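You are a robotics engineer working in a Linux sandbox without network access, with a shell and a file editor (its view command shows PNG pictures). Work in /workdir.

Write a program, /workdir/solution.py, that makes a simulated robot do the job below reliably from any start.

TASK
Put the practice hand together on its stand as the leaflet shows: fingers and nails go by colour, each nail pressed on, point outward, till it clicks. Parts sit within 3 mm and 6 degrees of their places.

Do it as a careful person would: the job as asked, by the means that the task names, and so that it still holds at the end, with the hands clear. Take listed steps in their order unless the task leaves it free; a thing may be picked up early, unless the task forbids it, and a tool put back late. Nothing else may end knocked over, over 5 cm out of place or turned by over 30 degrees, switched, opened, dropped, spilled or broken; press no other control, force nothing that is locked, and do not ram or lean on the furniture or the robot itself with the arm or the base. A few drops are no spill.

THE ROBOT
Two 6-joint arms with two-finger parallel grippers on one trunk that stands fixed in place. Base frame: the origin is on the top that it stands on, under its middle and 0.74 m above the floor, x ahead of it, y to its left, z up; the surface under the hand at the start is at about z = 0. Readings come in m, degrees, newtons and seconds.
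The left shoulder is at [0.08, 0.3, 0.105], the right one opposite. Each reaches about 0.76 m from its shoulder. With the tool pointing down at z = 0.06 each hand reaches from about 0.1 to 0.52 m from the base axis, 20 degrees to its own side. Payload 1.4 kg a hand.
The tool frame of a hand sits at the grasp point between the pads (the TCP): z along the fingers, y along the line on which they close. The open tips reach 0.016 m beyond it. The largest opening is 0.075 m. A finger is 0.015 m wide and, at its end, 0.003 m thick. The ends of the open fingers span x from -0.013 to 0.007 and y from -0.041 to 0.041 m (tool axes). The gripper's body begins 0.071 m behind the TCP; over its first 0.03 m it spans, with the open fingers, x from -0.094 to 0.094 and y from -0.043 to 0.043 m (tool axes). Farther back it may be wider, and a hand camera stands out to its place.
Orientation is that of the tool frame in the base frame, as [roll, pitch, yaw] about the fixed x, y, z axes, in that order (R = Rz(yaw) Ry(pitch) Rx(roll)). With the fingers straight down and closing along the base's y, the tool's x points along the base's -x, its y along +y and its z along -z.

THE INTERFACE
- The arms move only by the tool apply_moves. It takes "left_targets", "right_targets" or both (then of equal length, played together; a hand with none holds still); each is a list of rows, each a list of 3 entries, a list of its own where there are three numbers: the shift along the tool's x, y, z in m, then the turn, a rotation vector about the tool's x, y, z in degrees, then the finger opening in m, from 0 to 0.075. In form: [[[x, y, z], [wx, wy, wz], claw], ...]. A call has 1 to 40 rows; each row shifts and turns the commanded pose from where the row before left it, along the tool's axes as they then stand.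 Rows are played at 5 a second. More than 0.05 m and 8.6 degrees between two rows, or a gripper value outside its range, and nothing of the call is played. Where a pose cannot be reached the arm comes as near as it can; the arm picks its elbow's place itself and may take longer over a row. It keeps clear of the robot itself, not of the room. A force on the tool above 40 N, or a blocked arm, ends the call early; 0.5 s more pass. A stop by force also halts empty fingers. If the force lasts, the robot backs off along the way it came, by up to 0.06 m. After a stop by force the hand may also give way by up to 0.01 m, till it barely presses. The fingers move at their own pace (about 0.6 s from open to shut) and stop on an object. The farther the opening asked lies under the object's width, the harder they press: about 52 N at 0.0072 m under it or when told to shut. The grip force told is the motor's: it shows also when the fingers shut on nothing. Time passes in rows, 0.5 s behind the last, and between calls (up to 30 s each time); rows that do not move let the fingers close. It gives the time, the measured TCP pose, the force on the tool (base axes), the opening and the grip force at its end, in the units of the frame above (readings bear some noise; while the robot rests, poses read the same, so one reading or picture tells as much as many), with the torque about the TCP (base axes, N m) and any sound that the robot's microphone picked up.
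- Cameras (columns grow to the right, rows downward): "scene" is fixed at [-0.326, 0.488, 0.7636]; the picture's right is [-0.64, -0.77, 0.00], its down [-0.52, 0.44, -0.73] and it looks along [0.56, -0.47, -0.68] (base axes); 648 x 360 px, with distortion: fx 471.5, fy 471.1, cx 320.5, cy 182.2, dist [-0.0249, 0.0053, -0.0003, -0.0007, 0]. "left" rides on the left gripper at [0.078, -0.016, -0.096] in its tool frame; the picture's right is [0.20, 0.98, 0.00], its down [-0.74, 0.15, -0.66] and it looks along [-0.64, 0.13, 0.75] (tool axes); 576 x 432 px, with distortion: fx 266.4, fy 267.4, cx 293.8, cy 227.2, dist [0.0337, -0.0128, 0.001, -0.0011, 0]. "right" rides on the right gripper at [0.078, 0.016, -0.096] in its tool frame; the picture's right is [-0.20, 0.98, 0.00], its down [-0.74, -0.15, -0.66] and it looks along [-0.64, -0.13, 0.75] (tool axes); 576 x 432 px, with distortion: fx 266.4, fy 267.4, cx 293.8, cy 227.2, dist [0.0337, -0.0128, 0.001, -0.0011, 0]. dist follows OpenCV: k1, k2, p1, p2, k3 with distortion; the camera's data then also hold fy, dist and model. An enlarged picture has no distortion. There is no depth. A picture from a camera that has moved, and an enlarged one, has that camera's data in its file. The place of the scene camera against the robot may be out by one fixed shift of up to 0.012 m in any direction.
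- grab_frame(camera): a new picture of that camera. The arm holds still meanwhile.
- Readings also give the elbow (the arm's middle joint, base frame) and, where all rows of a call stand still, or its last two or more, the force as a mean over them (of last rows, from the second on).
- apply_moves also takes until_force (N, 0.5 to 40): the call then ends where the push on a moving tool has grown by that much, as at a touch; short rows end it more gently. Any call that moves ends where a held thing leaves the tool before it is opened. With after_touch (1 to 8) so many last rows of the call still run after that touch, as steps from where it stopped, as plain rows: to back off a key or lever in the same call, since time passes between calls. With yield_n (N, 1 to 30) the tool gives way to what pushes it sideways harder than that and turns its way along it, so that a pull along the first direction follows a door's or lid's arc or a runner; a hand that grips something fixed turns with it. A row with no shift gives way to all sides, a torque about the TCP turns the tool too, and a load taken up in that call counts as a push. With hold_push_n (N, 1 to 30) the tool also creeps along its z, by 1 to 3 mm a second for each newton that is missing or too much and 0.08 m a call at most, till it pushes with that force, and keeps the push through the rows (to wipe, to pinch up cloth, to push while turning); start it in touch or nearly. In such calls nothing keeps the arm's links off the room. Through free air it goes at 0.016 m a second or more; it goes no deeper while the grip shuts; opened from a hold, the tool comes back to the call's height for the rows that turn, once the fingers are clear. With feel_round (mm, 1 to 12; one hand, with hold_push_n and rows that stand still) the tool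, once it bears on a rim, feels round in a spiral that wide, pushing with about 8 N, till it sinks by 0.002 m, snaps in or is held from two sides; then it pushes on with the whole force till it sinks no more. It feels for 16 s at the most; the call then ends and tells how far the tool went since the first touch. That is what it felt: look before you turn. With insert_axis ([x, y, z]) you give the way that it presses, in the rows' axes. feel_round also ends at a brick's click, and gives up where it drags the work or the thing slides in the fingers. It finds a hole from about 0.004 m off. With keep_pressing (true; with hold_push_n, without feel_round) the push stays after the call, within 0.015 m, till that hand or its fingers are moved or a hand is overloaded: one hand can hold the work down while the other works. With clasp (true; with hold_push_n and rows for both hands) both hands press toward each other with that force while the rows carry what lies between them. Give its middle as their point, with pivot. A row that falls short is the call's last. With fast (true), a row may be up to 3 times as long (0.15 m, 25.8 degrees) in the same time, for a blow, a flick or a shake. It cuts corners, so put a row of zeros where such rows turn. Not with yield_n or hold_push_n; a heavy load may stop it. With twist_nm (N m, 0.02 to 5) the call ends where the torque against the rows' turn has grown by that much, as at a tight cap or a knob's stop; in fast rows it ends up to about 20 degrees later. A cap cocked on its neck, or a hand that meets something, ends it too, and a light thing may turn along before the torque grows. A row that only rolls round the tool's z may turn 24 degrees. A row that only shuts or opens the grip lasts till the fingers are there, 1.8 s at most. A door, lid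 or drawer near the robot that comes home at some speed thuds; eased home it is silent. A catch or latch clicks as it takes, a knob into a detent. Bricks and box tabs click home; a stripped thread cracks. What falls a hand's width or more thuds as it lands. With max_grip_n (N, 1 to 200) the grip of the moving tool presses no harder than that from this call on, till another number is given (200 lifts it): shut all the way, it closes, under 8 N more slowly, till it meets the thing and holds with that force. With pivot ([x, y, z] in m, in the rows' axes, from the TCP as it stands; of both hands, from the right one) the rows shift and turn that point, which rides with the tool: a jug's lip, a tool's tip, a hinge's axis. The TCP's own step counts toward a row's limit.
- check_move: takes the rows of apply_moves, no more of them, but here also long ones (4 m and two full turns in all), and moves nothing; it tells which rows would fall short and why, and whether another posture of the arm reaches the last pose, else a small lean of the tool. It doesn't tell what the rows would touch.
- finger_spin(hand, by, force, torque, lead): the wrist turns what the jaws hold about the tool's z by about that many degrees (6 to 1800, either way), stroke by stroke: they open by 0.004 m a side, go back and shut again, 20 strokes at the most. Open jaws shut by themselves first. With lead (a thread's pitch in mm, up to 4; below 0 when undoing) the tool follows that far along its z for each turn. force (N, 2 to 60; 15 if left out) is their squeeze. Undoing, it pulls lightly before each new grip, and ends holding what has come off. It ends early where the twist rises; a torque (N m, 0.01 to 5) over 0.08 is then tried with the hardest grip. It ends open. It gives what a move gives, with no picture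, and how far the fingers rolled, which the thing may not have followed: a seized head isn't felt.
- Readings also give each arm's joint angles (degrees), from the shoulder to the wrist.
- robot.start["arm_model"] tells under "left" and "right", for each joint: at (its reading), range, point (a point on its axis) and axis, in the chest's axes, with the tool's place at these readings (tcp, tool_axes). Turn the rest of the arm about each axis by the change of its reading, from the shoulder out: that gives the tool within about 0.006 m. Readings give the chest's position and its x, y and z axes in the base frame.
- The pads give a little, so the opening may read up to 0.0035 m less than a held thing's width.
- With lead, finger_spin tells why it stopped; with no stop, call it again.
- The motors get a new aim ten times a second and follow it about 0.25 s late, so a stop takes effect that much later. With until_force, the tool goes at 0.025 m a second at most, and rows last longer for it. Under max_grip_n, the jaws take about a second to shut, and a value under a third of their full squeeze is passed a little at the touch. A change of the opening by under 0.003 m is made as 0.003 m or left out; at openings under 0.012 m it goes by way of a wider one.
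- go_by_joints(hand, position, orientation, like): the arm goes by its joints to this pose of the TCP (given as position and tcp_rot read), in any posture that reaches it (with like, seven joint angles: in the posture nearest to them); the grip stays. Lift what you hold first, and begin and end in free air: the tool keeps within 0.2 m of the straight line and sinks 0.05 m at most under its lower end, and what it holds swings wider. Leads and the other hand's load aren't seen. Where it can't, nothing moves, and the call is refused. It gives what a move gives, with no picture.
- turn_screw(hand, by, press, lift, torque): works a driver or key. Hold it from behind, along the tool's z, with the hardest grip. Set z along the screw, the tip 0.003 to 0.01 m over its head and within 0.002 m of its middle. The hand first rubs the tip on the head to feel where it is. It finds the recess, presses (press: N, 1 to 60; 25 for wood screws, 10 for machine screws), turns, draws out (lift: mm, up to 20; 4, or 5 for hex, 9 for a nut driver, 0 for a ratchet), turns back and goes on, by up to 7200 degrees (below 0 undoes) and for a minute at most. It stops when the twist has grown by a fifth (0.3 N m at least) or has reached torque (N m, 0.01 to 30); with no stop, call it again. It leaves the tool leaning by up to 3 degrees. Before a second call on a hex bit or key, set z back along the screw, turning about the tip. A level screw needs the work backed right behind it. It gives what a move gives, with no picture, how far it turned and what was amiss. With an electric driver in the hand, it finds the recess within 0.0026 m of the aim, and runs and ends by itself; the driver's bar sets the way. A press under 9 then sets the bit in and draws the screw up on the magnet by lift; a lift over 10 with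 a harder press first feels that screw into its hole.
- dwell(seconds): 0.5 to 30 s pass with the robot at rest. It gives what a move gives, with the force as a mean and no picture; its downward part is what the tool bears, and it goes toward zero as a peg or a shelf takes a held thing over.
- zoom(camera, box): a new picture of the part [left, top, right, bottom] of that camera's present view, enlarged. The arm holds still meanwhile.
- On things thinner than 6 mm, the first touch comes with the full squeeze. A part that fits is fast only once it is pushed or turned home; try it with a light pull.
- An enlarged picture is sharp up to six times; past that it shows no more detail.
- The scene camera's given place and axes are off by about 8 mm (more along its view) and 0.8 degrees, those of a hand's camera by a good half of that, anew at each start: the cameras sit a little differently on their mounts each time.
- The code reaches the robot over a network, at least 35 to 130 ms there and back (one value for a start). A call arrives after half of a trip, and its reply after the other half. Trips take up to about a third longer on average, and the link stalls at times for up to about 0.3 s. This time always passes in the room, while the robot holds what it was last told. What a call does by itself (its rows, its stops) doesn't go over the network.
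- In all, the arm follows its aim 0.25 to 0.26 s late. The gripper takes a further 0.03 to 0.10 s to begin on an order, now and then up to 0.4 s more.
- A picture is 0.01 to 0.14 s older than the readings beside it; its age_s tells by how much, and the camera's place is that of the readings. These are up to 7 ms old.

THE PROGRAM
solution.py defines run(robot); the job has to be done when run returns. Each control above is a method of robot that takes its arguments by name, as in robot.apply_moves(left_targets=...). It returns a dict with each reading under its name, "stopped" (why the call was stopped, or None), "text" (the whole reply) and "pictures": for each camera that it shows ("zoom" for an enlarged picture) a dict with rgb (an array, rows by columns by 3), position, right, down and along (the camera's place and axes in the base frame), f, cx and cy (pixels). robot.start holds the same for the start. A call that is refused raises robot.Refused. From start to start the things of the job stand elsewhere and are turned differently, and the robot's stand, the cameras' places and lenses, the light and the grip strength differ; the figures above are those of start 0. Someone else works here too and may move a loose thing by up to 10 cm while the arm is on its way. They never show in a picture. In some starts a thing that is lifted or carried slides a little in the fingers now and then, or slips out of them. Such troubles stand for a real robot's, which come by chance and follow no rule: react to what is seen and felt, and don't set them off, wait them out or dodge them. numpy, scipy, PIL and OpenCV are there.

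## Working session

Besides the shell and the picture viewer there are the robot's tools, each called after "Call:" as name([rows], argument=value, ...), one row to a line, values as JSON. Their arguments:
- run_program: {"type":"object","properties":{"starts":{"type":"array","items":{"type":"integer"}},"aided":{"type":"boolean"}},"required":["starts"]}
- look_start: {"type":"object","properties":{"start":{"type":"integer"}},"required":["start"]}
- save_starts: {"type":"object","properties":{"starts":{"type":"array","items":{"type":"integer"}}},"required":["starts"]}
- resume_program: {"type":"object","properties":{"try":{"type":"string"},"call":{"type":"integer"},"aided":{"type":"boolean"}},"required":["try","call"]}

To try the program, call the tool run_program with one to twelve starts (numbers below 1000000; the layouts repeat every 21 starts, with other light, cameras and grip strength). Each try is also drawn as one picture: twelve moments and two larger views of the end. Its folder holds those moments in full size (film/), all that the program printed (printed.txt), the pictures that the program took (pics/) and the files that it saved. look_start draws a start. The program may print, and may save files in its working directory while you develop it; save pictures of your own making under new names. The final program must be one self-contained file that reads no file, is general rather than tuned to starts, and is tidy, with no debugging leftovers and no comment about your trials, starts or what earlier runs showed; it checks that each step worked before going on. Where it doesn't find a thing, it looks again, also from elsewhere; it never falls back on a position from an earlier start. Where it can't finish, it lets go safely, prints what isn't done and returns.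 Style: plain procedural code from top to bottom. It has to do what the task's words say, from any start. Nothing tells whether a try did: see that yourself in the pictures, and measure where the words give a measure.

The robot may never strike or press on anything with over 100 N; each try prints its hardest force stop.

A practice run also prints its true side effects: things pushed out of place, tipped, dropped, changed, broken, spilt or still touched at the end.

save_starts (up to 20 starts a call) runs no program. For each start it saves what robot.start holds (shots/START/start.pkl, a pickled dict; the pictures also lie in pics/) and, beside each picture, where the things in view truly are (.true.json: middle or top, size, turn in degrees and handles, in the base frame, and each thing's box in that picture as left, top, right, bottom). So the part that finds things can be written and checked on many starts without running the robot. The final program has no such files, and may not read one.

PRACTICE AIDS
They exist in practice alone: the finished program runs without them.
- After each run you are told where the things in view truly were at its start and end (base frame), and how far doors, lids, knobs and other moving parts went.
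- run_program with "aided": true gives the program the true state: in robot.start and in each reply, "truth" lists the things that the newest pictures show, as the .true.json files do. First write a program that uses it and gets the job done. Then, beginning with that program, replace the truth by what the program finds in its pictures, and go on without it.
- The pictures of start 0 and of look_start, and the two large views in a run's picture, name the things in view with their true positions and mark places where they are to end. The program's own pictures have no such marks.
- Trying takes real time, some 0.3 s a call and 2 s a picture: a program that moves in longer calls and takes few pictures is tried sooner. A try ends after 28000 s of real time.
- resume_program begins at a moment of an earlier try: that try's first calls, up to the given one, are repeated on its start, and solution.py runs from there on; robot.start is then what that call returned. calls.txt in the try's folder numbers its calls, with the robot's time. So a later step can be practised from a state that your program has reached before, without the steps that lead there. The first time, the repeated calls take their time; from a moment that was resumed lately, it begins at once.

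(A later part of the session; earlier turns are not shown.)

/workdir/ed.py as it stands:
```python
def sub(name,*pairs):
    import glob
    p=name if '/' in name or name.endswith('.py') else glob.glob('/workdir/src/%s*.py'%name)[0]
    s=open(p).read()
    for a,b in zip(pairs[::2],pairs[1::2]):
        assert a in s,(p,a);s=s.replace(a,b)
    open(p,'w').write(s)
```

```bash
cd /workdir; cat hx.py; cat release.py; cat src/30_arm.py
```

```text
"dev harness: the program's source plus logging"
import glob,os,sys,time,pickle
SRC=os.environ.get('SRC','/workdir/src')
exec(compile(''.join(open(f).read() for f in sorted(glob.glob(SRC+'/*.py'))),'/workdir/v/all.py','exec'),globals())
np.set_printoptions(precision=1,suppress=True,linewidth=200)
H=Record(ratio=0,misses=[],calls=0,n=0,truth={},t=0,log=None,save=True,views=[],quiet=False,force=6,pull=2)
def say(*a):
    if H.log is None:H.log=open('log.txt','w')
    print('[%.0f]'%H.t,*a,file=H.log,flush=True)
def gap_to_shape(b,p):return gap_to_solids(b.shape.solids,p)
def mmdeg(v):return np.r_[v[:3]/MM,v[3:]/DEG]
class Spy:
    def __init__(s,r):s.r=r;s.start=r.start;s.Refused=r.Refused;s.note(r.start)
    def note(s,r):
        for o in r.get('truth') or []:H.truth[o['name']]=o
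        H.t=r.get('t',H.t);return r
    def __getattr__(s,k):
        def f(**kw):
            H.calls+=1;r=s.note(getattr(s.r,k)(**kw))
            if r.get('stopped'):say('STOPPED',r['stopped'])
            for l in r['text'].split('\n'):
                if not l.startswith(('left_','right_','t:','chest','left joints allow','right joints allow')) and k not in('zoom','grab_frame') and l.strip() and l!=r.get('stopped'):say('TEXT',l[:200])
            return r
        return f
def overlay(job,view,body,pose,col=(0,255,255),im=None):
    if im is None:im=np.ascontiguousarray((255*view.image[:,:,::-1]**.75).astype(np.uint8))
    line=outline(job,view,body,pose)
    for u in project(view,carry(pose,line.points)):cv2.circle(im,tuple(int(round(x*8)) for x in u),9,col,-1,cv2.LINE_AA,3)
    return im
_fit=fit_outline
def fit_outline(job,view,body,expected,prior,start=None):
    f=_fit(job,view,body,expected,prior,start)
    if H.quiet:return f
    H.n+=1
    if f:say('fit',H.n,view.camera.name,body.name,'m%.2f n%d s%.1f'%(f.match,f.count,f.surprise),mmdeg(step_between(view.pose@expected,view.pose@f.pose)))
    else:say('fit',H.n,view.camera.name,body.name,None)
    if H.save:
        im=overlay(job,view,body,expected,(255,0,0))
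        if f:overlay(job,view,body,f.pose,im=im)
        cv2.imwrite('f%03d.jpg'%H.n,im)
        if f and H.save==2:pickle.dump(dict(image=(view.image*255+.5).astype(np.uint8),focal=view.focal,centre=view.centre,size=view.size,pose=view.pose,name=body.name,rel=f.pose,match=f.match,held=body.hand is not None),open('f%03d.pkl'%H.n,'wb'))
    return f
def snap(job,camera,points=None,margin=.02):
    v=take_view(job,camera) if points is None else view_of(job,camera,np.array(points),margin);H.n+=1
    cv2.imwrite('f%03d.jpg'%H.n,(255*v.image[:,:,::-1]**.75).astype(np.uint8));say('snap',H.n);return v
def tname(b):return {'stand':'hand stand','holder':'tip holder','palm':'practice palm','leaflet':'leaflet'}.get(b.kind) or b.colour+(' almond nail' if b.kind=='nail' else ' ball thumb' if b.colour=='red' else ' ball finger')
def tpose(b):
    o=H.truth[tname(b)];T=shift(*o['centre'])@spin(Z,o['yaw']*DEG)
    if b.kind=='nail':return T@(spin(X,-o['tilt']*DEG) if o['tilt']<35 else spin(Y,o['tilt']*DEG))
    T=T@shift(z=-o['size'][2]/2)
    if b.kind=='palm':return T@shift(.0072,.0029)
    if b.kind=='finger':return T@shift(0,-o['size'][1]/2+.0064)
    return T
def tdiff(b):return mmdeg(step_between(tpose(b),place_of(b)))

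def jump(job,arm,T):
    q=readings_for(arm,T);assert joint_room(q)>-.05,q/DEG
    return follow(job,arm,sweep(arm,arm.q,q))
def _pack(v,job):
    if isinstance(v,Record):
        for i,a in enumerate(job.arms):
            if v is a:return ('@arm',i)
        for i,b in enumerate(job.bodies):
            if v is b:return ('@body',i)
        return ('@rec',{k:_pack(x,job) for k,x in vars(v).items() if not callable(x)})
    if isinstance(v,list):return [_pack(x,job) for x in v]
    if isinstance(v,dict):return {k:_pack(x,job) for k,x in v.items() if k not in('pictures','arm_model')}
    return v
def _unpack(v,job):
    if isinstance(v,tuple) and len(v)==2 and isinstance(v[0],str) and v[0][:1]=='@':
        return job.arms[v[1]] if v[0]=='@arm' else job.bodies[v[1]] if v[0]=='@body' else Record(**_unpack(v[1],job))
    if isinstance(v,list):return [_unpack(x,job) for x in v]
    if isinstance(v,dict):return {k:_unpack(x,job) for k,x in v.items()}
    return v
def checkpoint(job):
    np.save('misses.npy',np.array(H.misses))
    d=lambda r,skip:{k:_pack(v,job) for k,v in vars(r).items() if k not in skip}
    pickle.dump(dict(job=d(job,('robot','bodies','arms')),arms=[d(a,()) for a in job.arms],bodies=[d(b,('shape',)) for b in job.bodies],truth=H.truth,n=H.n),open('ck%d.pkl'%H.calls,'wb'));say('CHECKPOINT',H.calls)
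def restore(robot,path):
    s=pickle.load(open('/workdir/runs/'+path,'rb'))
    job=new_job(Record(start=pickle.load(open('/workdir/shots/0/start.pkl','rb'))));job.robot=robot and Spy(robot)
    for r,d in zip([job]+job.arms+job.bodies,[s['job']]+s['arms']+s['bodies']):vars(r).update(_unpack(d,job))
    map_free_space(job)
    H.truth=s['truth'];H.n=s['n'];H.calls=int(path.split('ck')[-1][:-4]);return job
def hull_table(job):
    pts=[corners_of(b) for b in job.parts+[job.stand,job.holder] if b.pose is not None]+[np.array([[.06,.4,0],[.06,-.4,0],[0,0,0]])]
    r,c=cells_of(np.vstack(pts),FINE);m=np.zeros(map_points(FINE).shape[:2],np.uint8)
    cv2.fillConvexPoly(m,cv2.convexHull(np.c_[c,r].astype(np.int32)),1);job.table=cv2.dilate(m,disc(25)[1])>0;job.known[:]=True
    if job.palm.pose[0,3]>.65:P=map_points(FINE);job.table=(P[...,1]<.36)&(P[...,1]>-.42)&(P[...,0]>0)
def tr(b):
    if tname(b) not in H.truth:return ''
    o=H.truth[tname(b)];return 'T %s yaw %d tilt %d'%(np.array(o['centre'])*1000,o['yaw'],o['tilt'])
def euler(P):return np.r_[P[:3,3]/MM,Rotation.from_matrix(P[:3,:3]).as_euler('ZXY',degrees=True)]
def toff(b):
    if b.parent is None or tname(b) not in H.truth or tname(b.parent) not in H.truth:return ''
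    o=H.truth[tname(b)];S=tpose(b.parent)@b.seat;P=tpose(b)
    return 'TRUE off %s tilt %d'%(mmdeg(step_between(np.eye(4),inverse(S)@P))[[0,1,2,5]],o['tilt'])
H.obs=[];_learn=learn;_note=note_joints
def learn(job,camera,body,seen,information):
    a=camera.hand
    if a is not None and camera.kind=='camera':H.obs.append(dict(side=a.side,q=a.q.copy(),play=a.play,ways=getattr(a,'ways',np.zeros(6)).copy(),name=body.name,kind=body.kind,seen=seen,info=information,held=body.hand is not None,n=H.n,t=H.t,load=a.load and a.load.name,
        true=tpose(body) if body.kind!='jaws' and tname(body) in H.truth else None,nominal=camera.nominal,mount=camera.pose.copy(),aim=a.aim.copy()))
    _learn(job,camera,body,seen,information)
def note_joints(job,arm,path):
    w=getattr(arm,'ways',np.zeros(6));b=arm.q
    for q in np.atleast_2d(path):w=np.clip(w+(q-b)/(.15*DEG),-1,1);b=q
    arm.ways=w;_note(job,arm,path)
def dump():pickle.dump(H.obs,open('obs.pkl','wb'))
_survey=survey
def survey(job,view):
    q=H.quiet;H.quiet=True;_survey(job,view);H.quiet=q;H.n+=1
    im=np.ascontiguousarray((255*view.image[:,:,::-1]**.75).astype(np.uint8))
    for b in job.things:
        if b.pose is not None:overlay(job,view,b,inverse(view.pose)@place_of(b),(0,255,255) if b.likeness else (0,0,255),im)
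    cv2.imwrite('f%03d.jpg'%H.n,im)
    say('survey',H.n,view.camera.name,' '.join('--' if b.pose is None else '%d'%length(tdiff(b)[:2]) if tname(b) in H.truth else '?' for b in job.things))
_fv=fit_views
def fit_views(*a):
    q=H.quiet;H.quiet=True;r=_fv(*a);H.quiet=q;return r
def show(job,view,body,guess):
    if H.save:H.n+=1;cv2.imwrite('f%03d.jpg'%H.n,overlay(job,view,body,inverse(view.pose)@guess.pose));say('guessed',H.n,guess.fit and 'm%.2f n%d'%(guess.fit.match,guess.fit.count))
_print=print
def print(*a,**k):
    if k.get('file') is not None or H.log is None:_print(*a,**k)
def startup(robot):
    job=new_job(Spy(robot))
    for arm in job.arms:persist(job,wake,arm,3)
    persist(job,take_stock,job.things,2)
    for arm in job.arms:persist(job,learn_arm,arm,2)
    checkpoint(job);return job
def keep_view(view,body,name):
    pickle.dump(dict(image=(view.image*255+.5).astype(np.uint8),focal=view.focal,centre=view.centre,size=view.size,pose=view.pose,cam=view.camera.name,gains=view.camera.gains,brightness=view.camera.brightness,name=body.name,guess=body.pose,truth=H.truth.get(tname(body))),open(name,'wb'))
import glob,re,sys,subprocess
s=''.join(open(f).read() for f in sorted(glob.glob('/workdir/src/*.py'))).rstrip()+'\n'
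s='\n'.join(l for l in s.split('\n') if not re.match(r'\s*(say\(|show\(|H\.|checkpoint\()',l))
s=s.replace('except job.robot.Refused as refusal:','except job.robot.Refused:')
assert not re.search(r'\b(say|show|tr|toff|euler|mmdeg|checkpoint)\(',s), re.findall(r'.*\b(?:say|show|tr|toff|euler|mmdeg|checkpoint)\(.*',s)
compile(s,'x','exec')
open('/workdir/solution.py','w').write(s)
print(len(s.split('\n')),'lines',len(s),'bytes')

# ---------------------------------------------------------------- arm model

UPPER_ARM = 0.264
FOREARM = (0.245, 0.06)
WRIST = 0.074
SHOULDER_OUT = 0.02
SHOULDER_HEIGHT = 0.105
FLANGE = spin(Y, np.pi / 2) @ shift(0.044, 0, 0.1663)
JOINT_LOW = np.array([-140, -22, 29, -84, -82, -114]) * DEG
JOINT_HIGH = np.array([140, 105, 142, 84, 82, 114]) * DEG
JOINT_RESERVE = 3 * DEG
LOOKOUT = np.array([0, -10, 70, 80, 0, 0]) * DEG
PERCH = np.array([0, -10, 48, 80, 0, 0]) * DEG
DOWN = spin(Y, np.pi)
LINK_RADIUS = 0.05
STIFFNESS = np.array([80, 80, 80, 10, 10, 10])
MASSES = (1.47, 0.98, 0.47, 0.40, 0.5)
# By joint: its give per N m of load, the play that the load takes up, the play that it trails by,
# how far its aim usually leads it, the band round that in which friction holds it, and the spread
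# of its fixed and of its passing error.
GIVE = np.array([0, 0.05, 0, 0.37, 0.38, 0]) * DEG
LOADED_PLAY = np.array([0, 0, 0, 0.1, 0.12, 0]) * DEG
TRAILING_PLAY = np.array([0.17, 0.03, 0.02, 0.02, 0.05, 0.03]) * DEG
USUAL_LEAD = np.array([0, -0.1, -0.3, 0.2, 0, 0]) * DEG
FRICTION_BAND = np.array([0.2, 0.55, 0.35, 0.3, 0.37, 0.29]) * DEG
BIAS_SPREAD = np.array([0.7, 0.8, 0.9, 2.5, 1.8, 2.5]) * DEG
SLACK_SPREAD = np.array([0.06, 0.04, 0.05, 0.1, 0.1, 0.2]) * DEG
USUAL_FOOTING = np.array([0, 0, -1.2 * MM, 0, -0.74 * DEG, 0])
FOOTING_SPREAD = np.array([15 * MM, 2.5 * MM, 3 * MM, 0.4 * DEG, 0.45 * DEG, 0.8 * DEG])
MOST_FOOTING_TURN = 8.2 * DEG


def links(base, q):
    """The frames of shoulder, elbow, wrist, neck and tool at joint angles q (... x 6)."""
    q = np.moveaxis(np.asarray(q), -1, 0)
    shoulder = base @ spin(Z, q[0]) @ shift(SHOULDER_OUT) @ spin(Y, q[1])
    elbow = shoulder @ shift(z=UPPER_ARM) @ spin(Y, q[2] - np.pi / 2)
    wrist = elbow @ shift(FOREARM[0], 0, FOREARM[1]) @ spin(Y, q[3])
    neck = wrist @ shift(WRIST) @ spin(Z, -q[4])
    return shoulder, elbow, wrist, neck, neck @ spin(X, q[5]) @ FLANGE


def joints_for(base, tool):
    """Joint angles that put the tool at a pose, or at each of many; NaN where it is too far."""
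    neck = inverse(base) @ tool @ inverse(FLANGE)
    out = neck[..., :3, 3]
    swing = np.arctan2(out[..., Y], out[..., X])
    axes = spin(Z, -swing) @ neck
    pitch = np.arctan2(-axes[..., 2, 0], axes[..., 0, 0])
    pitch = np.where(pitch < -np.pi / 2, pitch + 2 * np.pi, pitch)
    radius = length(out[..., :2]) - SHOULDER_OUT - WRIST * np.cos(pitch)
    height = out[..., Z] + WRIST * np.sin(pitch)
    forearm = np.hypot(*FOREARM)
    cosine = (radius ** 2 + height ** 2 - UPPER_ARM ** 2 - forearm ** 2) / (2 * UPPER_ARM * forearm)
    bend = np.where(np.abs(cosine) < 1, np.arccos(np.clip(cosine, -1, 1)), np.nan)
    lean = np.arctan2(radius, height) - np.arctan2(forearm * np.sin(bend), UPPER_ARM + forearm * np.cos(bend))
    elbow = bend + np.arctan2(FOREARM[1], FOREARM[0])
    return np.stack([swing, lean, elbow, pitch + np.pi / 2 - lean - elbow,
                     np.arcsin(np.clip(-axes[..., 1, 0], -1, 1)),
                     np.arctan2(-axes[..., 1, 2], axes[..., 1, 1])], -1)


def joint_room(q):
    """How far the tightest joint is from its limit; below zero beyond it."""
    return np.nan_to_num(np.minimum(q - JOINT_LOW, JOINT_HIGH - q).min(-1), nan=-1.0)


def droop(base, q):
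    """How far each joint gives under the arm's own weight."""
    shoulder, elbow, wrist, neck, tool = links(base, q)
    places = [pose[..., :3, 3] for pose in (shoulder, elbow, wrist, neck)]
    middles = [(places[0] + places[1]) / 2, (places[1] + places[2]) / 2, 0.2 * places[2] + 0.8 * places[3],
               places[3] + 0.01 * tool[..., :3, Z], places[3] + 0.08 * tool[..., :3, Z]]
    axes = [shoulder[..., :3, Y]] * 3 + [-neck[..., :3, Z]]
    torques = np.zeros(np.shape(q))
    for joint, (place, axis) in enumerate(zip(places, axes)):
        lever = sum(mass * (middle - place) for mass, middle in zip(MASSES[joint:], middles[joint:]))
        torques[..., joint + 1] = (np.cross(lever, (0, 0, -9.81)) * axis).sum(-1)
    return GIVE * torques + LOADED_PLAY * np.tanh(torques / 0.05)


def joint_errors(arm, errors):
    """True minus read joint angles. An arm's errors are six biases, six slacks and a nudge of its base."""
    return errors[..., :6] + errors[..., 6:12] + TRAILING_PLAY * arm.play


def footing_turns(arm, q, errors):
    """The joint turns that move the tool as the nudge of the base would. Near full stretch they fall short of it."""
    frames = np.stack(np.broadcast_arrays(arm.base, *links(arm.base, q)[:4]), -3)[..., [0, 1, 2, 3, 4, 4], :3, :]
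    axes = frames.swapaxes(-1, -2)[..., range(6), (Z, Y, Y, Y, Z, X), :] * np.array([1, 1, 1, 1, -1, 1])[:, None]
    screws = np.concatenate([np.cross(frames[..., 3] - arm.base[:3, 3], axes), axes], -1)
    turns = np.linalg.solve(screws.swapaxes(-1, -2), np.broadcast_to(errors[..., 12:], q.shape)[..., None])[..., 0]
    return turns / np.maximum(np.abs(turns).max(-1, keepdims=True) / MOST_FOOTING_TURN, 1)


def true_links(arm, q, errors=None):
    """Where an arm's links truly are when its joints read q."""
    errors = arm.errors if errors is None else errors
    q = q + joint_errors(arm, errors)
    q = q + droop(arm.base, q)
    return links(arm.base, q + footing_turns(arm, q, errors))


def tool_pose(arm, errors=None):
    return true_links(arm, arm.q, errors)[-1]


def readings_for(arm, tool):
    """What the joints have to read for the tool truly to be at a pose."""
    truly = joints_for(arm.base, tool)
    q, near = truly.copy(), joint_room(truly) > -2.5 * MOST_FOOTING_TURN
    for _ in range(5):
        q[near] = truly[near] - footing_turns(arm, q[near], arm.errors)
    return q - droop(arm.base, q) - joint_errors(arm, arm.errors)
```

```bash
cd /workdir; awk -F'[][]' '$2>=565 && $2<=596' runs/060_start1069/log.txt | cut -c1-260; grep -n "" runs/060_start1069/calls.txt | awk '{print}' | grep -a " 58[0-9]\.\| 59[0-2]\." | cut -c1-200
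```

```text
[568] examine yellow nail True 2.86 lead 0.43 [ 355.6 -319.     3.1    8.5  -23.5   -1.3] T [ 358. -319.    6.] yaw 8 tilt 24
[568] guessed 113 m0.90 n65
[568] advance yellow nail [-516.2   41.6  -17.2  -18.2   20.  -100.7] seated False clicked False T [ 358. -319.    6.] yaw 8 tilt 24
[568] pick right [ -2.3  -2.1  16.4 -90.    8.  171. ] cost 0.9
[582] fit 114 right yellow nail m0.99 n71 s2.6 [-0.9  2.1 -1.9  0.3  0.2  0.4]
[583] fit 115 right yellow nail m1.00 n72 s1.3 [-0.7  0.2 -0.3  0.1  0.2 -0. ]
[589] STOPPED stopped in row 2 (right hand): the force on the tool passed its limit at 40 N (the readings are from after the stop); the commanded pose is now the measured one
[589] TEXT stops so far: 1, the hardest at 40 N
[589] SETBACK the right arm stopped short
[590] TEXT stops so far: 1, the hardest at 40 N
[592] TEXT stops so far: 1, the hardest at 40 N
[592] advance yellow nail [-514.7   41.1  -18.   -18.    19.6 -100.5] seated False clicked False T [ 368. -320.    6.] yaw -163 tilt 170
[592] pick right [ -0.   -4.4  16.2  90.    0.  162. ] cost 1.4
[594] TEXT stops so far: 1, the hardest at 40 N
[594] renewed right [0.03, -0.16, -0.26, 0.06, 0.0, 0.02]
402:402 580.1 s apply_moves
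403:403 581.5 s apply_moves
404:404 581.6 s zoom
405:405 582.7 s apply_moves
406:406 582.9 s zoom
407:407 584.6 s apply_moves
408:408 585.4 s apply_moves
409:409 586.2 s apply_moves
410:410 587.0 s apply_moves
411:411 587.8 s apply_moves
412:412 588.8 s apply_moves
413:413 590.3 s apply_moves
414:414 591.7 s apply_moves
```

```bash
cd /workdir; cp -r src src_060; python3 - <<'E'
from ed import sub
sub('80','''        blind = 0.6 * (np.maximum(tilts / DEG + np.where(in_front, 9, -4), 0) / 9) ** 2
''','''        blind = np.where(in_front, 0.2 + 3 * np.maximum(tilts / (9 * DEG) + 1, 0) ** 2, 0.6 * np.maximum(tilts / (9 * DEG) - 0.45, 0) ** 2)
''')
E
cat q35.py; python3 q35.py 057 060 | tail -30; cat sol_dev.py
```

```text
import sys,glob,re
import numpy as np
from collections import Counter
def vec(s):return np.array([float(x) for x in s.split()])
C=Counter();rows=[]
for d in sum([sorted(glob.glob('runs/%s_start*'%r)) for r in sys.argv[1:]],[]):
    cur=None
    for l in open(d+'/log.txt',errors='ignore').read().split('\n'):
        m=re.match(r'\[(\d+)\] +(.*)',l)
        if not m:continue
        t,s=int(m[1]),m[2];v=re.findall(r'\[([^\]]*)\]',s)
        if s.startswith('advance'):
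            if 'nail' not in s:cur=None
            elif not(cur and 'shut' in cur and 'del' in cur and int(s.split()[-1])>=0 and vec(v[1])[2]>25 and 'b' not in cur and 0):cur=dict(t0=s.split()[-1],name=s.split()[1][:3])
        elif cur is None:continue
        elif s.startswith('pick'):cur['pick']=vec(v[0])
        elif s.startswith('shut') and 'pick' in cur:cur['shut']=s.split()[-1];C[(cur['t0'],cur['shut'])]+=1
        elif s.startswith('deliver') and 'shut' in cur:cur['del']=vec(v[0]);cur['fits']=[]
        elif s.startswith('fit') and 'del' in cur and 'nail' in s and v:cur['fits'].append(s.split()[1])
        elif s.startswith('before') and 'del' in cur and 'b' not in cur:
            cur['b']=1;p,g=cur['pick'],cur['del'];e=vec(v[0]);tr=vec(v[1])
            rows.append((p[3],(p[5]%360)-180,'%s %4d %s lean %3.0f t0 %s/%s dpitch %5.1f droll %5.1f dy %4.1f dz %4.1f est %4.1f %4.1f true tilt %s along %4.1f z %4.1f f%s'%(d[5:8]+d[-4:],t,cur['name'],p[4],cur['t0'],cur['shut'],(g[5]-p[5]+180)%360-180,g[4]-p[4],g[1]-p[1],g[2]-p[2],e[3],e[4],s.split()[-1],tr[1]-e[1],tr[2]-.8-e[2],cur['fits'][-1] if cur['fits'] else '')))
print(sorted(C.items()))
for r in sorted(rows):print('%3.0f %3.0f'%r[:2],r[2])
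 90 -18 0571033 3802 pur lean -16 t0 24/24 dpitch  -0.5 droll  -0.5 dy  1.1 dz -0.5 est -0.5  0.1 true tilt 1 along -0.7 z  1.0 f636
 90 -18 0571041  806 red lean   0 t0 24/24 dpitch   0.3 droll   4.9 dy  1.1 dz -0.7 est -0.3 -0.1 true tilt 0 along -0.3 z  0.4 f146
 90 -18 0571042  678 red lean   0 t0 24/24 dpitch  -0.1 droll  -2.4 dy  0.2 dz -0.2 est  0.1 -0.7 true tilt 1 along -0.6 z -0.5 f135
 90  -9 0571031  877 red lean   0 t0 24/24 dpitch  -3.2 droll  -1.4 dy -0.7 dz  0.4 est  0.0  0.0 true tilt 0 along -0.7 z -0.5 f154
 90  -9 0571049  479 red lean   8 t0 24/24 dpitch   0.7 droll  -3.4 dy -2.6 dz  3.7 est  0.9 -0.3 true tilt 2 along -3.6 z  1.9 f95
 90  -9 0571049  975 blu lean   0 t0 24/24 dpitch   1.1 droll  -0.2 dy  0.1 dz -1.2 est -0.1  0.4 true tilt 0 along  0.9 z -0.3 f160
 90   0 0571030  949 yel lean  -8 t0 0/0 dpitch   0.2 droll  -5.3 dy  0.2 dz -0.7 est  0.6  0.3 true tilt 1 along -0.6 z  1.0 f154
 90   0 0571031 1471 blu lean  -8 t0 0/1 dpitch  -0.3 droll  -1.6 dy  0.1 dz -0.1 est -0.4  0.5 true tilt 0 along -0.8 z  0.8 f235
 90   0 0571033 2447 blu lean  -8 t0 24/24 dpitch   0.1 droll  -0.3 dy  0.0 dz -0.9 est -0.6  1.2 true tilt 1 along -0.1 z  0.6 f416
 90   0 0571034  782 yel lean   0 t0 24/24 dpitch  -1.3 droll   1.6 dy -0.3 dz -0.8 est -0.6  0.1 true tilt 1 along  0.9 z  0.0 f146
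 90   0 0571034  901 gre lean   0 t0 24/24 dpitch  -2.9 droll   2.8 dy -1.7 dz  0.5 est -0.4 -0.2 true tilt 1 along -0.3 z  0.2 f163
 90   0 0571034 1051 blu lean   0 t0 24/24 dpitch  -0.2 droll   1.0 dy  0.4 dz -0.5 est -0.4 -0.1 true tilt 1 along -1.2 z  0.5 f183
 90   0 0571034 1173 pur lean   0 t0 24/25 dpitch  -2.7 droll   3.7 dy -0.3 dz -0.2 est -0.3  0.5 true tilt 1 along  1.0 z -0.5 f203
 90   0 0571035  990 yel lean  -8 t0 24/24 dpitch  -1.0 droll   1.6 dy  0.1 dz -0.3 est -0.7  0.3 true tilt 2 along -0.2 z  0.5 f179
 90   0 0571036  898 red lean   0 t0 24/24 dpitch  -3.3 droll   2.5 dy -0.2 dz -0.9 est  0.3  0.7 true tilt 1 along -1.1 z  0.4 f153
 90   0 0571040  618 red lean   0 t0 24/24 dpitch  -0.4 droll   4.4 dy -0.3 dz -0.2 est  0.0 -0.7 true tilt 1 along -0.3 z  0.0 f122
 90   0 0571041  938 yel lean   0 t0 24/24 dpitch  -2.3 droll   0.1 dy  0.4 dz  0.0 est  0.1 -0.8 true tilt 1 along  0.0 z  1.3 f163
 90   0 0571041 1044 gre lean   0 t0 24/24 dpitch  -2.3 droll   2.8 dy -0.4 dz -0.1 est -0.7 -0.4 true tilt 3 along -1.1 z  1.5 f180
 90   0 0571041 1162 blu lean   0 t0 0/2 dpitch   0.5 droll   0.7 dy -0.4 dz -0.8 est -0.7 -1.1 true tilt 1 along -1.2 z  1.0 f198
 90   0 0571043  850 red lean   0 t0 24/24 dpitch   0.5 droll   3.3 dy  1.0 dz -0.1 est  0.3 -0.0 true tilt 1 along  0.9 z -0.1 f156
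 90   0 0571043 1395 blu lean  -8 t0 24/24 dpitch  -1.0 droll   1.5 dy -0.5 dz -0.5 est  0.3 -1.7 true tilt 1 along -1.0 z  0.0 f229
 90   0 0571049  876 gre lean   0 t0 24/24 dpitch  -0.2 droll   1.4 dy  0.6 dz  0.0 est  0.4 -0.1 true tilt 1 along  0.0 z -0.6 f148
 90   0 0571049 1071 pur lean   0 t0 24/24 dpitch  -3.9 droll   2.5 dy -0.2 dz -0.1 est  0.3  0.2 true tilt 1 along -0.5 z -0.1 f172
 90   0 0601057 1121 red lean   0 t0 24/24 dpitch  -0.5 droll   1.9 dy  0.1 dz  0.1 est -0.2 -0.1 true tilt 1 along  0.4 z  0.0 f172
 90   0 0601057 1538 blu lean  -8 t0 24/24 dpitch   0.4 droll  -0.4 dy  0.1 dz -0.6 est  0.1  0.1 true tilt 1 along -1.8 z  0.9 f230
 90   0 0601069  522 red lean   0 t0 24/24 dpitch   0.7 droll  -1.0 dy  0.4 dz -0.1 est -0.1 -0.8 true tilt 0 along  1.1 z  0.1 f107
 90   0 0601069  723 yel lean   0 t0 24/24 dpitch   1.9 droll  -0.5 dy  1.2 dz  0.3 est  0.6 -1.7 true tilt 2 along  1.2 z  0.0 f133
 90   9 0571035  856 red lean   0 t0 0/0 dpitch   2.3 droll   0.2 dy  0.9 dz -0.4 est -0.2  0.4 true tilt 3 along -2.5 z  0.8 f159
 90   9 0571035 2389 blu lean  -8 t0 24/24 dpitch   1.0 droll   0.6 dy  0.1 dz  0.7 est -0.2 -2.4 true tilt 2 along -0.9 z -0.3 f417
 90 171 0571036 1938 blu lean  -8 t0 170/89 dpitch 152.6 droll   8.0 dy -4.6 dz 34.0 est  0.0  0.3 true tilt 1 along -0.8 z  0.2 f297
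import sys; sys.path.insert(0,'/workdir')
import hx,traceback
def run(robot):
    try:hx.run(hx.Spy(robot))
    except Exception:hx.say('EXC',traceback.format_exc()[-1200:])
    hx.dump();hx.say('END calls',hx.H.calls,'cpu',hx.time.process_time())
```

```bash
cd /workdir; cat src/86_helping.py; cat src/70_room.py
```

```text
# ---------------------------------------------------------------- parts that lie badly

def tab_grasps():
    """Tool poses that take a nail that lies on its back by its tab, and what each costs."""
    turns, tilts, leans = combinations((-90, 90), np.arange(-27, 28, 9), (-8, 0, 8))
    tools = shift(0, TAB_MIDDLE * MM, -MM) @ spin(Y, np.pi) @ jaw_poses(turns * DEG, tilts * DEG, leans * DEG, 0.01)
    return tools, (tilts / 20) ** 2 + (leans / 16) ** 2


def rolling_grasps(body):
    """Tool poses that take a finger from above that lies on its side or back, and what each costs.

    Without a tilt the tool can be leant farthest, to put the finger down more upright.
    """
    axis, grasps = shift(z=middle_of(body)[Z]), grasps_of(body)
    tools = axis @ spin(Y, np.arctan2(body.pose[Z, X], body.pose[Z, Z])) @ inverse(axis) @ grasps.tools
    return tools, 4 * grasps.costs + 8 * np.abs(grasps.tools[:, Z, X] + 0.1)


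def meeting(job, plan, giver, taker):
    """Where a held nail can change hands, as low over the table as may be, and the grasp by which it is then taken."""
    def free(arm, tools, others):
        q = readings_for(arm, np.array([tools, tools @ shift(z=-STANDOFF)]))
        usable = joint_room(q).min(0) > 6 * DEG
        q, others = q[0, usable], np.broadcast_to(others, usable.shape + others.shape[-2:])[usable]
        usable[usable] = (clearance(plan.room, arm, q, 0.025, wide=True)[1] > 0.025) & (gap_to_arm(arm, q, others) > 0.01)
        return usable

    body, count, kept = giver.load, 60000, np.zeros((0, 4, 4))
    facing = (body.pose @ plan.grasps)[:, Z, Z]
    suits = (facing < np.cos(125 * DEG)) & (np.abs(plan.grasps[:, Z, Y]) < 0.01)
    grasps, costs = plan.grasps[suits], plan.held[job.arms.index(taker)][suits] + 2 * facing[suits]
    for _ in range(5):
        places = job.random.uniform((0.2, -0.3, 0.06), (0.6, 0.3, 0.36), (count, 3))
        fresh = nudged(shift(*places.T), np.c_[0 * places, Rotation.random(count, random_state=job.random).as_rotvec()])
        varied = nudged(np.repeat(kept, 100, 0), job.random.normal(0, spread(20, 20, 20, 7, 7, 7), (100 * len(kept), 6)))
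        poses = np.vstack([kept, varied, fresh])
        poses = poses[free(giver, poses @ inverse(body.pose), arm_balls(taker, taker.q)[0])]
        giving = arm_balls(giver, readings_for(giver, poses @ inverse(body.pose)))[0][:, None, :-3]
        totals = np.where(free(taker, poses[:, None] @ grasps, giving), costs + 25 * poses[:, None, Z, 3], np.inf)
        kept = poses[np.argsort(totals.min(1))[:20]]
    if not np.isfinite(totals).any():
        raise Setback("the hands cannot meet")
    pose, grasp = np.unravel_index(totals.argmin(), totals.shape)
    return poses[pose], grasps[grasp]


def hand_over(job, plan, giver):
    """Hand a nail that is held by its tab to the other arm, which takes it as usual."""
    body, taker = giver.load, other_arm(job, giver)
    park(job, taker)
    pose, grasp = meeting(job, plan, giver, taker)
    travel(job, giver, readings_for(giver, pose @ inverse(body.pose)))
    check_load(job, giver)
    taker.grip = opening_for(HANDLING["nail"].width)
    travel(job, taker, readings_for(taker, place_of(body) @ grasp @ shift(z=-STANDOFF)))
    for back in (0.025, 0.001):
        expect(job, taker, body)
        glide(job, taker, place_of(body) @ grasp @ shift(z=-back), 0.006)
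    look_at(job, taker.camera, body)
    home_in(job, taker, PAD, carry(place_of(body) @ grasp, [PAD])[0], 0.5 * MM)
    take_hold(job, taker, body, HANDLING["nail"].width)
    giver.load = None
    set_opening(job, giver, (TAB_WIDTH + 2.5) * MM)
    glide(job, giver, tool_pose(giver) @ shift(z=-STANDOFF), 0.006)
    check_load(job, taker)


PINCH_DROP = 0.013
DRAG_FORCE = 12


def pinch_sites(body):
    """Frames in a part, with y across two sides that face away from each other; its width, and the most slant, at each."""
    across, upright = spin(Z, np.pi / 2), spin(X, np.pi / 2)
    if body.kind == "palm":
        sites = [((x, y, 12), spin(Z, (angle + 90) * DEG), width, 55 if width < 10 else 35) for x, y, angle, width in PALM_PINCHES]
    elif body.kind == "finger":
        sites = [((0, share * SLOT_PLACES[body.colour], 7.7), turn, width, 35)
                 for share in (0.5, 0.7) for turn, width in ((across, 17), (upright, 15.4))]
    else:
        sites = [((0, 0, 1.5), np.eye(4), 27.7, 35), ((0, -2.5, 1), across, 15.3, 25),
                 ((0, TAB_MIDDLE, -3), across, TAB_WIDTH, 20), ((0, TAB_MIDDLE, 0.3), upright, 12.2, 15)]
    frames = [shift(*np.array(place) * MM) @ turn @ spin(Z, half) for place, turn, _, _ in sites for half in (0, np.pi)]
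    widths, limits = np.repeat([site[2:] for site in sites], 2, 0).T
    return np.array(frames), widths * MM, limits * DEG


def gap_to_part(body, points):
    """How far points lie outside a part, where the palm's sockets and their slots count as outside."""
    gaps = gap_to_solids(body.shape.solids, points)
    for colour in COLOURS if body.kind == "palm" else ():
        x, y, _ = np.moveaxis(carry(inverse(seat_on_palm(colour)), points), -1, 0)
        gaps = np.max([gaps, SOCKET_RADIUS * MM - np.hypot(x, y), np.minimum(SOCKET_MOUTH * MM / 2 - np.abs(x), y)], 0)
    return gaps


def pinch_merits(room, arm, body, tools, widths, openings, slants, limits):
    """The least of the margins by which pinches can be made, in mm or degrees; tools are in the part's frame."""
    q = readings_for(arm, np.array([body.pose, raised(body.pose, PINCH_DROP)])[:, None, None] @ tools)
    merits = joint_room(q).min(0) / DEG - 100
    usable = merits > -100
    tools, openings = tools[usable], openings[usable]
    widths, slants, limits = (each[usable] for each in np.broadcast_arrays(widths, slants, limits))
    bites = carry(tools, PAD + np.multiply.outer(widths / 2 - 2.5 * MM, [(0, -1, 0), (0, 1, 0)]))
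    openings = np.array([openings, widths / np.cos(slants) + 7 * MM])
    jaws = carry(tools, jaw_points(openings))
    higher_tip = np.max([carry(body.pose, jaw)[..., Z].min(-1) for jaw in np.split(jaws[0], 2, 1)], 0)
    margins = np.array([merits[usable] + 100, clearance(room, arm, q[0, usable], openings[0])[0] / MM + 1,
                        gap_to_part(body, jaws).min((0, 2)) / MM, 0.5 - gap_to_part(body, bites).max(-1) / MM,
                        (0.8 * corners_of(body)[:, Z].max() - higher_tip) / MM, (limits - slants) / (10 * DEG)])
    merits[usable] = -np.log(np.exp(-np.maximum(margins, -80)).sum(0))
    return merits


def best_pinch(job, room, arm, body):
    """Search every site for its best pinch, by keeping the better ones of many and varying them."""
    sites, widths, limits = (each[:, None] for each in pinch_sites(body))
    low, high = np.array([(-10 * MM, -6 * MM, -0.8, -0.8, -np.pi, 7 * MM), (10 * MM, 6 * MM, 0.8, 0.8, np.pi, 16 * MM)])
    trials = job.random.uniform(low, high, (len(sites), 1500, 6))
    for share in np.geomspace(0.15, 0.01, 12):
        along, up, turns, leans, tilts, spare = np.moveaxis(trials, -1, 0)
        slants = np.hypot(turns, leans)
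        openings = np.minimum(widths / np.cos(slants) + spare, WIDE_OPEN)
        tools = sites @ shift(along, 0, up) @ spin(Z, turns) @ spin(X, leans) @ spin(Y, tilts + np.pi) @ shift(*-PAD)
        merits = pinch_merits(room, arm, body, tools, widths, openings, slants, limits)
        kept = np.take_along_axis(trials, np.argsort(-merits)[:, :12, None], 1)
        steps = job.random.normal(0, share, (len(sites), 240, 6)) * np.minimum(high - low, 1.2)
        trials = np.hstack([kept, np.clip(np.repeat(kept, 20, 1) + steps, low, high)])
    best = np.unravel_index(merits.argmax(), merits.shape)
    return Record(arm=arm, merit=merits[best], site=sites[best[0], 0], grasp=tools[best], opening=openings[best])


def slide_for(job, room, body):
    """The shift along a clear stretch of table that best begins a part's way to an arm; None if there is little to gain."""
    crowded = cv2.dilate(((room.heights > 0) | ~job.table).astype(np.uint8), disc(12 * MM / FINE)[1])
    crowded |= cv2.distanceTransform((room.heights < 0.04).astype(np.uint8), cv2.DIST_L2, 5) * FINE < 0.03
    places, place = map_points(COARSE), body.pose[:3, 3]
    tolls = crowded[cells_of(places[:, :, None] + carry(body.pose, body.shape.points) - place, FINE)].mean(-1)
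    distances = np.min([length(places - arm.foot) for arm in job.arms], 0)
    near = 0.635 - 0.01 * sum(len(arm.failures) for arm in job.arms)
    to_go = 0.3 * np.maximum(distances, 0.5) + 1.5 * np.maximum(distances - near, 0) + 2 * tolls
    for _ in range(50):
        to_go = np.minimum(to_go, -grey_dilation(-to_go, structure=-0.2 * COARSE * np.sqrt(disc(1)[0])) + 0.1 * tolls)
    angles, spans = combinations(np.arange(0, 360, 5) * DEG, np.linspace(0, 0.16, 9))
    slides = spans[:, None] * np.c_[np.cos(angles), np.sin(angles), 0 * spans]
    swept = cells_of(place + np.multiply.outer(np.linspace(0.1, 1.1, 12), slides), COARSE)
    costs = to_go[cells_of(place + slides, COARSE)] + spans * (0.1 + 20 * tolls[swept].mean(0))
    H.map = Record(crowded=crowded, to_go=to_go, gain=costs[0] - costs.min())
    return slides[costs.argmin()] if costs.min() < costs[0] - 0.004 else None


def drag(job, plan, palm, slide):
    """Slide the palm to a better place, with a corner of the shut jaws pressed into one of its holes."""
    count, room = 20000, survey_room(job)
    turns, leans, rolls = job.random.uniform((-np.pi, 0, -np.pi), (np.pi, 62 * DEG, np.pi), (count, 3)).T
    tools = spin(Z, turns) @ spin(X, leans) @ spin(Z, rolls) @ DOWN
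    ends = carry(tools, jaw_points(0.0))
    ends = ends[np.arange(count), ends[..., Z].argmin(1)]
    tools = shift(0, job.random.choice(HOLES, count) * MM, (PALM_TOP - 2) * MM) @ shift(*-ends.T) @ tools
    along = shift(*np.outer(slide, (0, 0.5, 1)))[:, None] @ palm.pose @ tools
    costs = [strain(room, arm, palm, raised(along[0], 3 * MM), JOINT_RESERVE / 2, shut=True)
             + strain(plan.room, arm, palm, along[1:], JOINT_RESERVE / 2, shut=True).sum(0) for arm in job.arms]
    arm, tool = cheapest(job, costs + 4 * np.maximum(tools[:, Z, X], -0.5), tools)
    say('drag', arm.side, slide * 1000, euler(tool), tr(palm))
    reach_down(job, arm, palm, tool, 0.0, 6 * MM)
    start, palm.seen, job.stand.seen = tool_pose(arm), False, False
    end, way = shift(*slide) @ start, unit(slide)
    for pull in (0, 2):
        push(job, arm, [start] * 2, TIP, pull * way - DRAG_FORCE * UP)
    say('pressed', tr(palm), spot_at(arm, TIP) * 1000)
    push(job, arm, line_between(start, end, 0.005), TIP, 3 * way - DRAG_FORCE * UP)
    say('dragged', tr(palm), spot_at(arm, TIP) * 1000)
    for pull in np.arange(4, 10):
        if (end - tool_pose(arm))[:3, 3] @ way > 8 * MM:
            push(job, arm, [end] * 2, TIP, pull * way - DRAG_FORCE * UP)
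            say('pulled', pull, tr(palm), spot_at(arm, TIP) * 1000)
    push(job, arm, [tool_pose(arm)] * 2, TIP, 0 * UP)
    assume(job, palm, shift(*(tool_pose(arm) - start)[:2, 3]) @ palm.pose, spread(25, 25, 1, 1, 1, 15))
    rise(job, arm, 0.04)


def pinch(job, plan, body):
    """Pick up a part that no usual grasp reaches by any piece of it, just to put it down elsewhere."""
    best = max((best_pinch(job, plan.room, arm, body) for arm in job.arms), key=lambda each: each.merit)
    say('pinch', best.arm.side, 'merit %.1f opening %.0f' % (best.merit, best.opening * 1000), euler(best.grasp), carry(best.grasp, [PAD]) * 1000)
    doubtful = best.merit < 1.2 + len(best.arm.failures) / 2
    slide = slide_for(job, plan.room, body) if body is job.palm and doubtful else None
    if slide is not None:
        drag(job, plan, body, slide)
        return
    if best.merit < -2.5:
        raise Setback(f"the {body.name} is out of reach")
    arm = best.arm
    reach_down(job, arm, body, best.grasp, best.opening, PINCH_DROP if body.kind == "palm" else 0)
    say('down', mmdeg(step_between(body.pose @ best.grasp, tool_pose(arm))), tr(body))
    if spot_at(arm, PAD)[Z] - carry(body.pose @ best.grasp, [PAD])[0, Z] > 4 * MM:
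        raise Setback(f"the jaws stand on the {body.name}")
    shut_on(job, arm, body, 2 * MM, best.opening, 50 if body.kind == "palm" else 25)
    square_up(body, best.site)
    arm.misses = 50
    rise(job, arm, HANDLING[body.kind].rise)
    check_load(job, arm)
    say('lifted', tr(body), best.arm.opening * 1000)


# ---------------------------------------------------------------- room to move

MAP_CORNER = np.array([-0.3, -0.9])
MAP_SIZE = np.array([1.3, 1.7])
FINE, COARSE = 2 * MM, 10 * MM
TRAVEL_GAP = 0.018
UNKNOWN_HEIGHT = 0.27
WALL_HEIGHT = 0.8


def cells_of(points, cell):
    """The map cells under points, as a pair of index arrays."""
    index = ((points[..., :2] - MAP_CORNER) / cell).astype(np.int32)
    return tuple(np.clip(index[..., axis], 0, round(MAP_SIZE[axis] / cell) - 1) for axis in (X, Y))


def map_points(cell):
    """The middles of all map cells, on the table."""
    xs, ys = (MAP_CORNER[axis] + (np.arange(round(MAP_SIZE[axis] / cell)) + 0.5) * cell for axis in (X, Y))
    return np.stack(np.broadcast_arrays(xs[:, None], ys, 0.0), -1)


def disc(radius):
    """Squared distances from the middle, in cells, and which of them lie within a radius."""
    steps = np.arange(-int(radius), int(radius) + 1)
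    squares = steps[:, None] ** 2 + steps ** 2
    return squares, (squares <= radius ** 2).astype(np.uint8)


def height_map(job, ignored):
    """How high the known things stand over each fine cell."""
    points = map_points(FINE)
    heights = np.zeros(points.shape[:2], np.float32)
    for body in job.bodies:
        if body.shape is None or body.pose is None or body.hand or any(body is other for other in ignored):
            continue
        for faces, corners in zip(body.shape.solids, body.shape.parts):
            rows, columns = cells_of(carry(body.pose, corners), FINE)
            patch = np.s_[rows.min():rows.max() + 1, columns.min():columns.max() + 1]
            planes = faces @ inverse(body.pose)
            levels = -(points[patch] @ planes[:, :3].T + planes[:, 3]) / (planes[:, Z] + 1e-9)
            top, bottom = levels[..., planes[:, Z] > -1e-9].min(-1), levels[..., planes[:, Z] <= -1e-9].max(-1)
            heights[patch] = np.maximum(heights[patch], np.where(top >= bottom, top, 0))
    return heights


def survey_room(job, ignored=()):
    """Height maps that the jaws, the gripper's body and the middles of the links have to stay above.

    The wary ones keep more distance from tall things.
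    """
    unseen = np.select([job.walled, job.known], [WALL_HEIGHT, 0], UNKNOWN_HEIGHT).astype(np.float32)
    heights = np.maximum(height_map(job, ignored), unseen)
    step = round(COARSE / FINE)
    squares, reach = disc(LINK_RADIUS / COARSE)
    bulge = np.sqrt(np.maximum(LINK_RADIUS ** 2 - squares * COARSE ** 2, 0))
    jaws = cv2.dilate(heights, disc(1)[1])
    room = Record(heights=heights, jaws=np.where(jaws > 0, jaws, -3 * MM), body=[], links=[])
    for level in (heights, np.maximum(heights, cv2.dilate(heights * (heights > 0.04), disc(0.02 / FINE)[1]))):
        room.body.append(cv2.dilate(level, disc(4)[1]) + 3 * MM)
        coarse = level.reshape(len(level) // step, step, -1, step).max((1, 3))
        room.links.append(grey_dilation(coarse, footprint=reach, structure=bulge))
    return room


def arm_balls(arm, q):
    """Middles of balls that cover an arm at read joint angles, and its tool's pose.

    Of the balls, the first three lie next to the shoulder and the last three cover the gripper.
    """
    shoulder, elbow, _, neck, tool = true_links(arm, q)
    balls = [carry(shoulder, [(0, 0, z) for z in np.linspace(0, UPPER_ARM, 7)]),
             carry(elbow, [(x, 0, FOREARM[1]) for x in np.linspace(0.03, FOREARM[0], 5)]),
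             carry(neck, [(-0.03, 0, 0.03), (0, 0, 0.045), (0, 0, 0), (0.04, 0, 0)]),
             carry(tool, [(-0.06, 0, -0.08), (0.07, 0, -0.095), (-0.02, 0, -0.045)])]
    return np.concatenate(balls, -2), tool


def clearance(room, arm, q, opening, cargo=None, wide=False):
    """How far an arm at read joint angles (n x 6) stays from things and itself: plainly, and warily (2 x n).

    Cargo is points in the tool frame. With wide, the jaws keep as far away as the gripper's body.
    """
    balls, tool = arm_balls(arm, q)
    jaws = jaw_points(opening) if cargo is None else np.vstack([jaw_points(opening), cargo])
    tests = [(balls[:, 3:-3], room.links, COARSE), (carry(tool, GRIPPER_POINTS), room.body, FINE),
             (carry(tool, jaws), room.body if wide else [room.jaws] * 2, FINE)]
    tests = [(points[..., Z], maps, cells_of(points, cell)) for points, maps, cell in tests]
    gaps = np.min([[(levels - heights[cells]).min(-1) for heights in maps] for levels, maps, cells in tests], 0)
    from_upper_arm = length(balls[:, -3:, None] - balls[:, None, :5]).min((1, 2)) - 1.8 * LINK_RADIUS
    from_other_shoulder = length((balls - arm.foot * (1, -1, 1))[..., :2]).min(-1) - 2.7 * LINK_RADIUS
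    return np.minimum(gaps, np.minimum(from_upper_arm, from_other_shoulder))


def other_arm(job, arm):
    return next(each for each in job.arms if each is not arm)


def gap_to_arm(arm, q, balls):
    """How far an arm at read joint angles (n x 6) stays from the balls of another."""
    return length(arm_balls(arm, q)[0][:, :, None] - balls[..., None, :, :]).min((1, 2)) - 2.6 * LINK_RADIUS


def travel_gaps(job, room, arm, q):
    """How far an arm at read joint angles (n x 6) stays from things and from the other arm (2 x n)."""
    other = other_arm(job, arm)
    apart = gap_to_arm(arm, q, arm_balls(other, other.q)[0])
    cargo = None if arm.load is None else carry(arm.load.pose, arm.load.shape.points)
    return np.minimum(apart, clearance(room, arm, q, max(arm.opening, arm.grip), cargo, True))


def plan_travel(job, arm, goal):
    """Read joint angles to sweep through, so as to reach a goal without touching anything; or None."""
    room, ends = survey_room(job), np.array([arm.q, goal])
    end_tips, end_gaps = links(arm.base, ends)[-1][:, :3, 3], travel_gaps(job, room, arm, ends)

    def open_way(start, end):
        """The gap may shrink toward the two ends of the whole way, as far as it is small there."""
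        q = np.linspace(start, end, int(np.abs(end - start).max() / (1.5 * DEG)) + 3)
        away = length(links(arm.base, q)[-1][:, None, :3, 3] - end_tips)
        gaps = np.array([np.where(away < 0.08, end_gaps[0], np.maximum(end_gaps[0], 0)),
                         np.where((away < 0.08) & (end_gaps[1] < end_gaps[0]), -1, end_gaps[1])])
        needed = np.minimum((gaps + 0.15 * away).min(-1) - 2 * MM, TRAVEL_GAP)
        return bool((travel_gaps(job, room, arm, q) > needed).all())

    say('END GAP', arm.side, end_gaps[0] * 1000) if end_gaps[0].min() < -0.004 else None
    if open_way(*ends):
        return [goal]
    count = 2000
    swings, postures = job.random.choice([0, 0, 0.25, 0.5, 0.75, 1, 1], (2, count, 1))
    stops = arm.q + np.hstack([swings] + 5 * [postures]) * (goal - arm.q)
    stops += job.random.uniform(0, 1, (count, 1)) ** 3 * (0, 1, 1, 1, 0, 0) * (PERCH - stops)
    stops += job.random.normal(0, 12 * DEG, (count, 6)) * job.random.uniform(0, 1.5, (count, 1))
    stops = stops[(joint_room(stops) > 0) & (travel_gaps(job, room, arm, stops)[0] > TRAVEL_GAP)]
    trees = [[[end]] for end in ends]
    for stop in stops[np.argsort(effort(stops - arm.q) + effort(stops - goal))[:700]]:
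        joins = []
        for tree in trees:
            nearest = sorted(tree[1:], key=lambda way: effort(way[-1] - stop))[:2]
            joins.append(next((way for way in tree[:1] + nearest if open_way(way[-1], stop)), None))
            tree += [joins[-1] + [stop]] if joins[-1] else []
        if all(joins):
            return joins[0][1:] + [stop] + joins[1][::-1]
    return None


def effort(turns):
    return length(turns * (1, 1.5, 1, 0.6, 0.5, 0.3))


def pass_through(job, arm, stops):
    if arm.adrift:
        renew_aim(job, arm)
    follow(job, arm, np.vstack([sweep(arm, start, end) for start, end in zip([arm.q] + stops, stops)]))


def travel(job, arm, goal):
    """Go to read joint angles through free air."""
    stops = plan_travel(job, arm, goal)
    if stops is None:
        raise Setback(f"the {arm.side} arm finds no free way")
    pass_through(job, arm, stops)


def parking(job, arm):
    """Drawn up, and turned a little outward from the other arm's work unless a wall may stand there."""
    outward = PERCH + (np.sign(arm.foot[Y]) * 25 * DEG, 0, 0, 0, 0, 0)
    free = job.leaflet.pose is not None and (inverse(job.leaflet.pose) @ links(arm.base, outward)[-1])[Y, 3] < -0.05
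    return outward if free else PERCH


def park(job, arm):
    if arm.load is None and np.abs(arm.q - parking(job, arm)).max() > 3 * DEG:
        travel(job, arm, parking(job, arm))


def take_vantage(job, arm, points, distance, used=(), steepness=50 * DEG):
    """Go to where an arm's camera sees points from about a distance and from none of the used directions."""
    count, middle, room = 5000, points.mean(0), survey_room(job)
    turns, tilts, leans, across, up, away = job.random.uniform(
        (-np.pi, -1.2, -1.1, -0.4, -0.6, 0.8), (np.pi, 0.6, 1.1, 0.4, -0.25, 1.6), (count, 6)).T
    axes = spin(Z, turns) @ DOWN @ spin(Y, tilts) @ spin(X, leans)
    sights = unit(np.c_[across, up, np.ones(count)]) * (away * distance)[:, None]
    tools = shift(*(middle - carry(axes @ arm.camera.pose, sights[:, None])[:, 0]).T) @ axes
    q = readings_for(arm, tools)
    usable = joint_room(q) > 0
    usable[usable] = travel_gaps(job, room, arm, q[usable])[1] > 0.03
    q, away, eyes = q[usable], away[usable], (tools[usable] @ arm.camera.pose)[:, :3, 3]
    directions = unit(eyes - middle)
    costs = 0.3 * effort(q - arm.q) + 2 * np.abs(away - 1) + 2 * np.abs(np.arcsin(directions[:, Z]) - steepness)
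    costs += sum(3 * np.exp(-(length(directions - direction) / 0.6) ** 2) for direction in used)
    for k in np.argsort(costs)[:30]:
        stops = in_sight(job, eyes[k], middle + [(0, 0, 0.03)], [arm.jaws]).all() and plan_travel(job, arm, q[k])
        if stops:
            pass_through(job, arm, stops)
            return directions[k]
    return None
```

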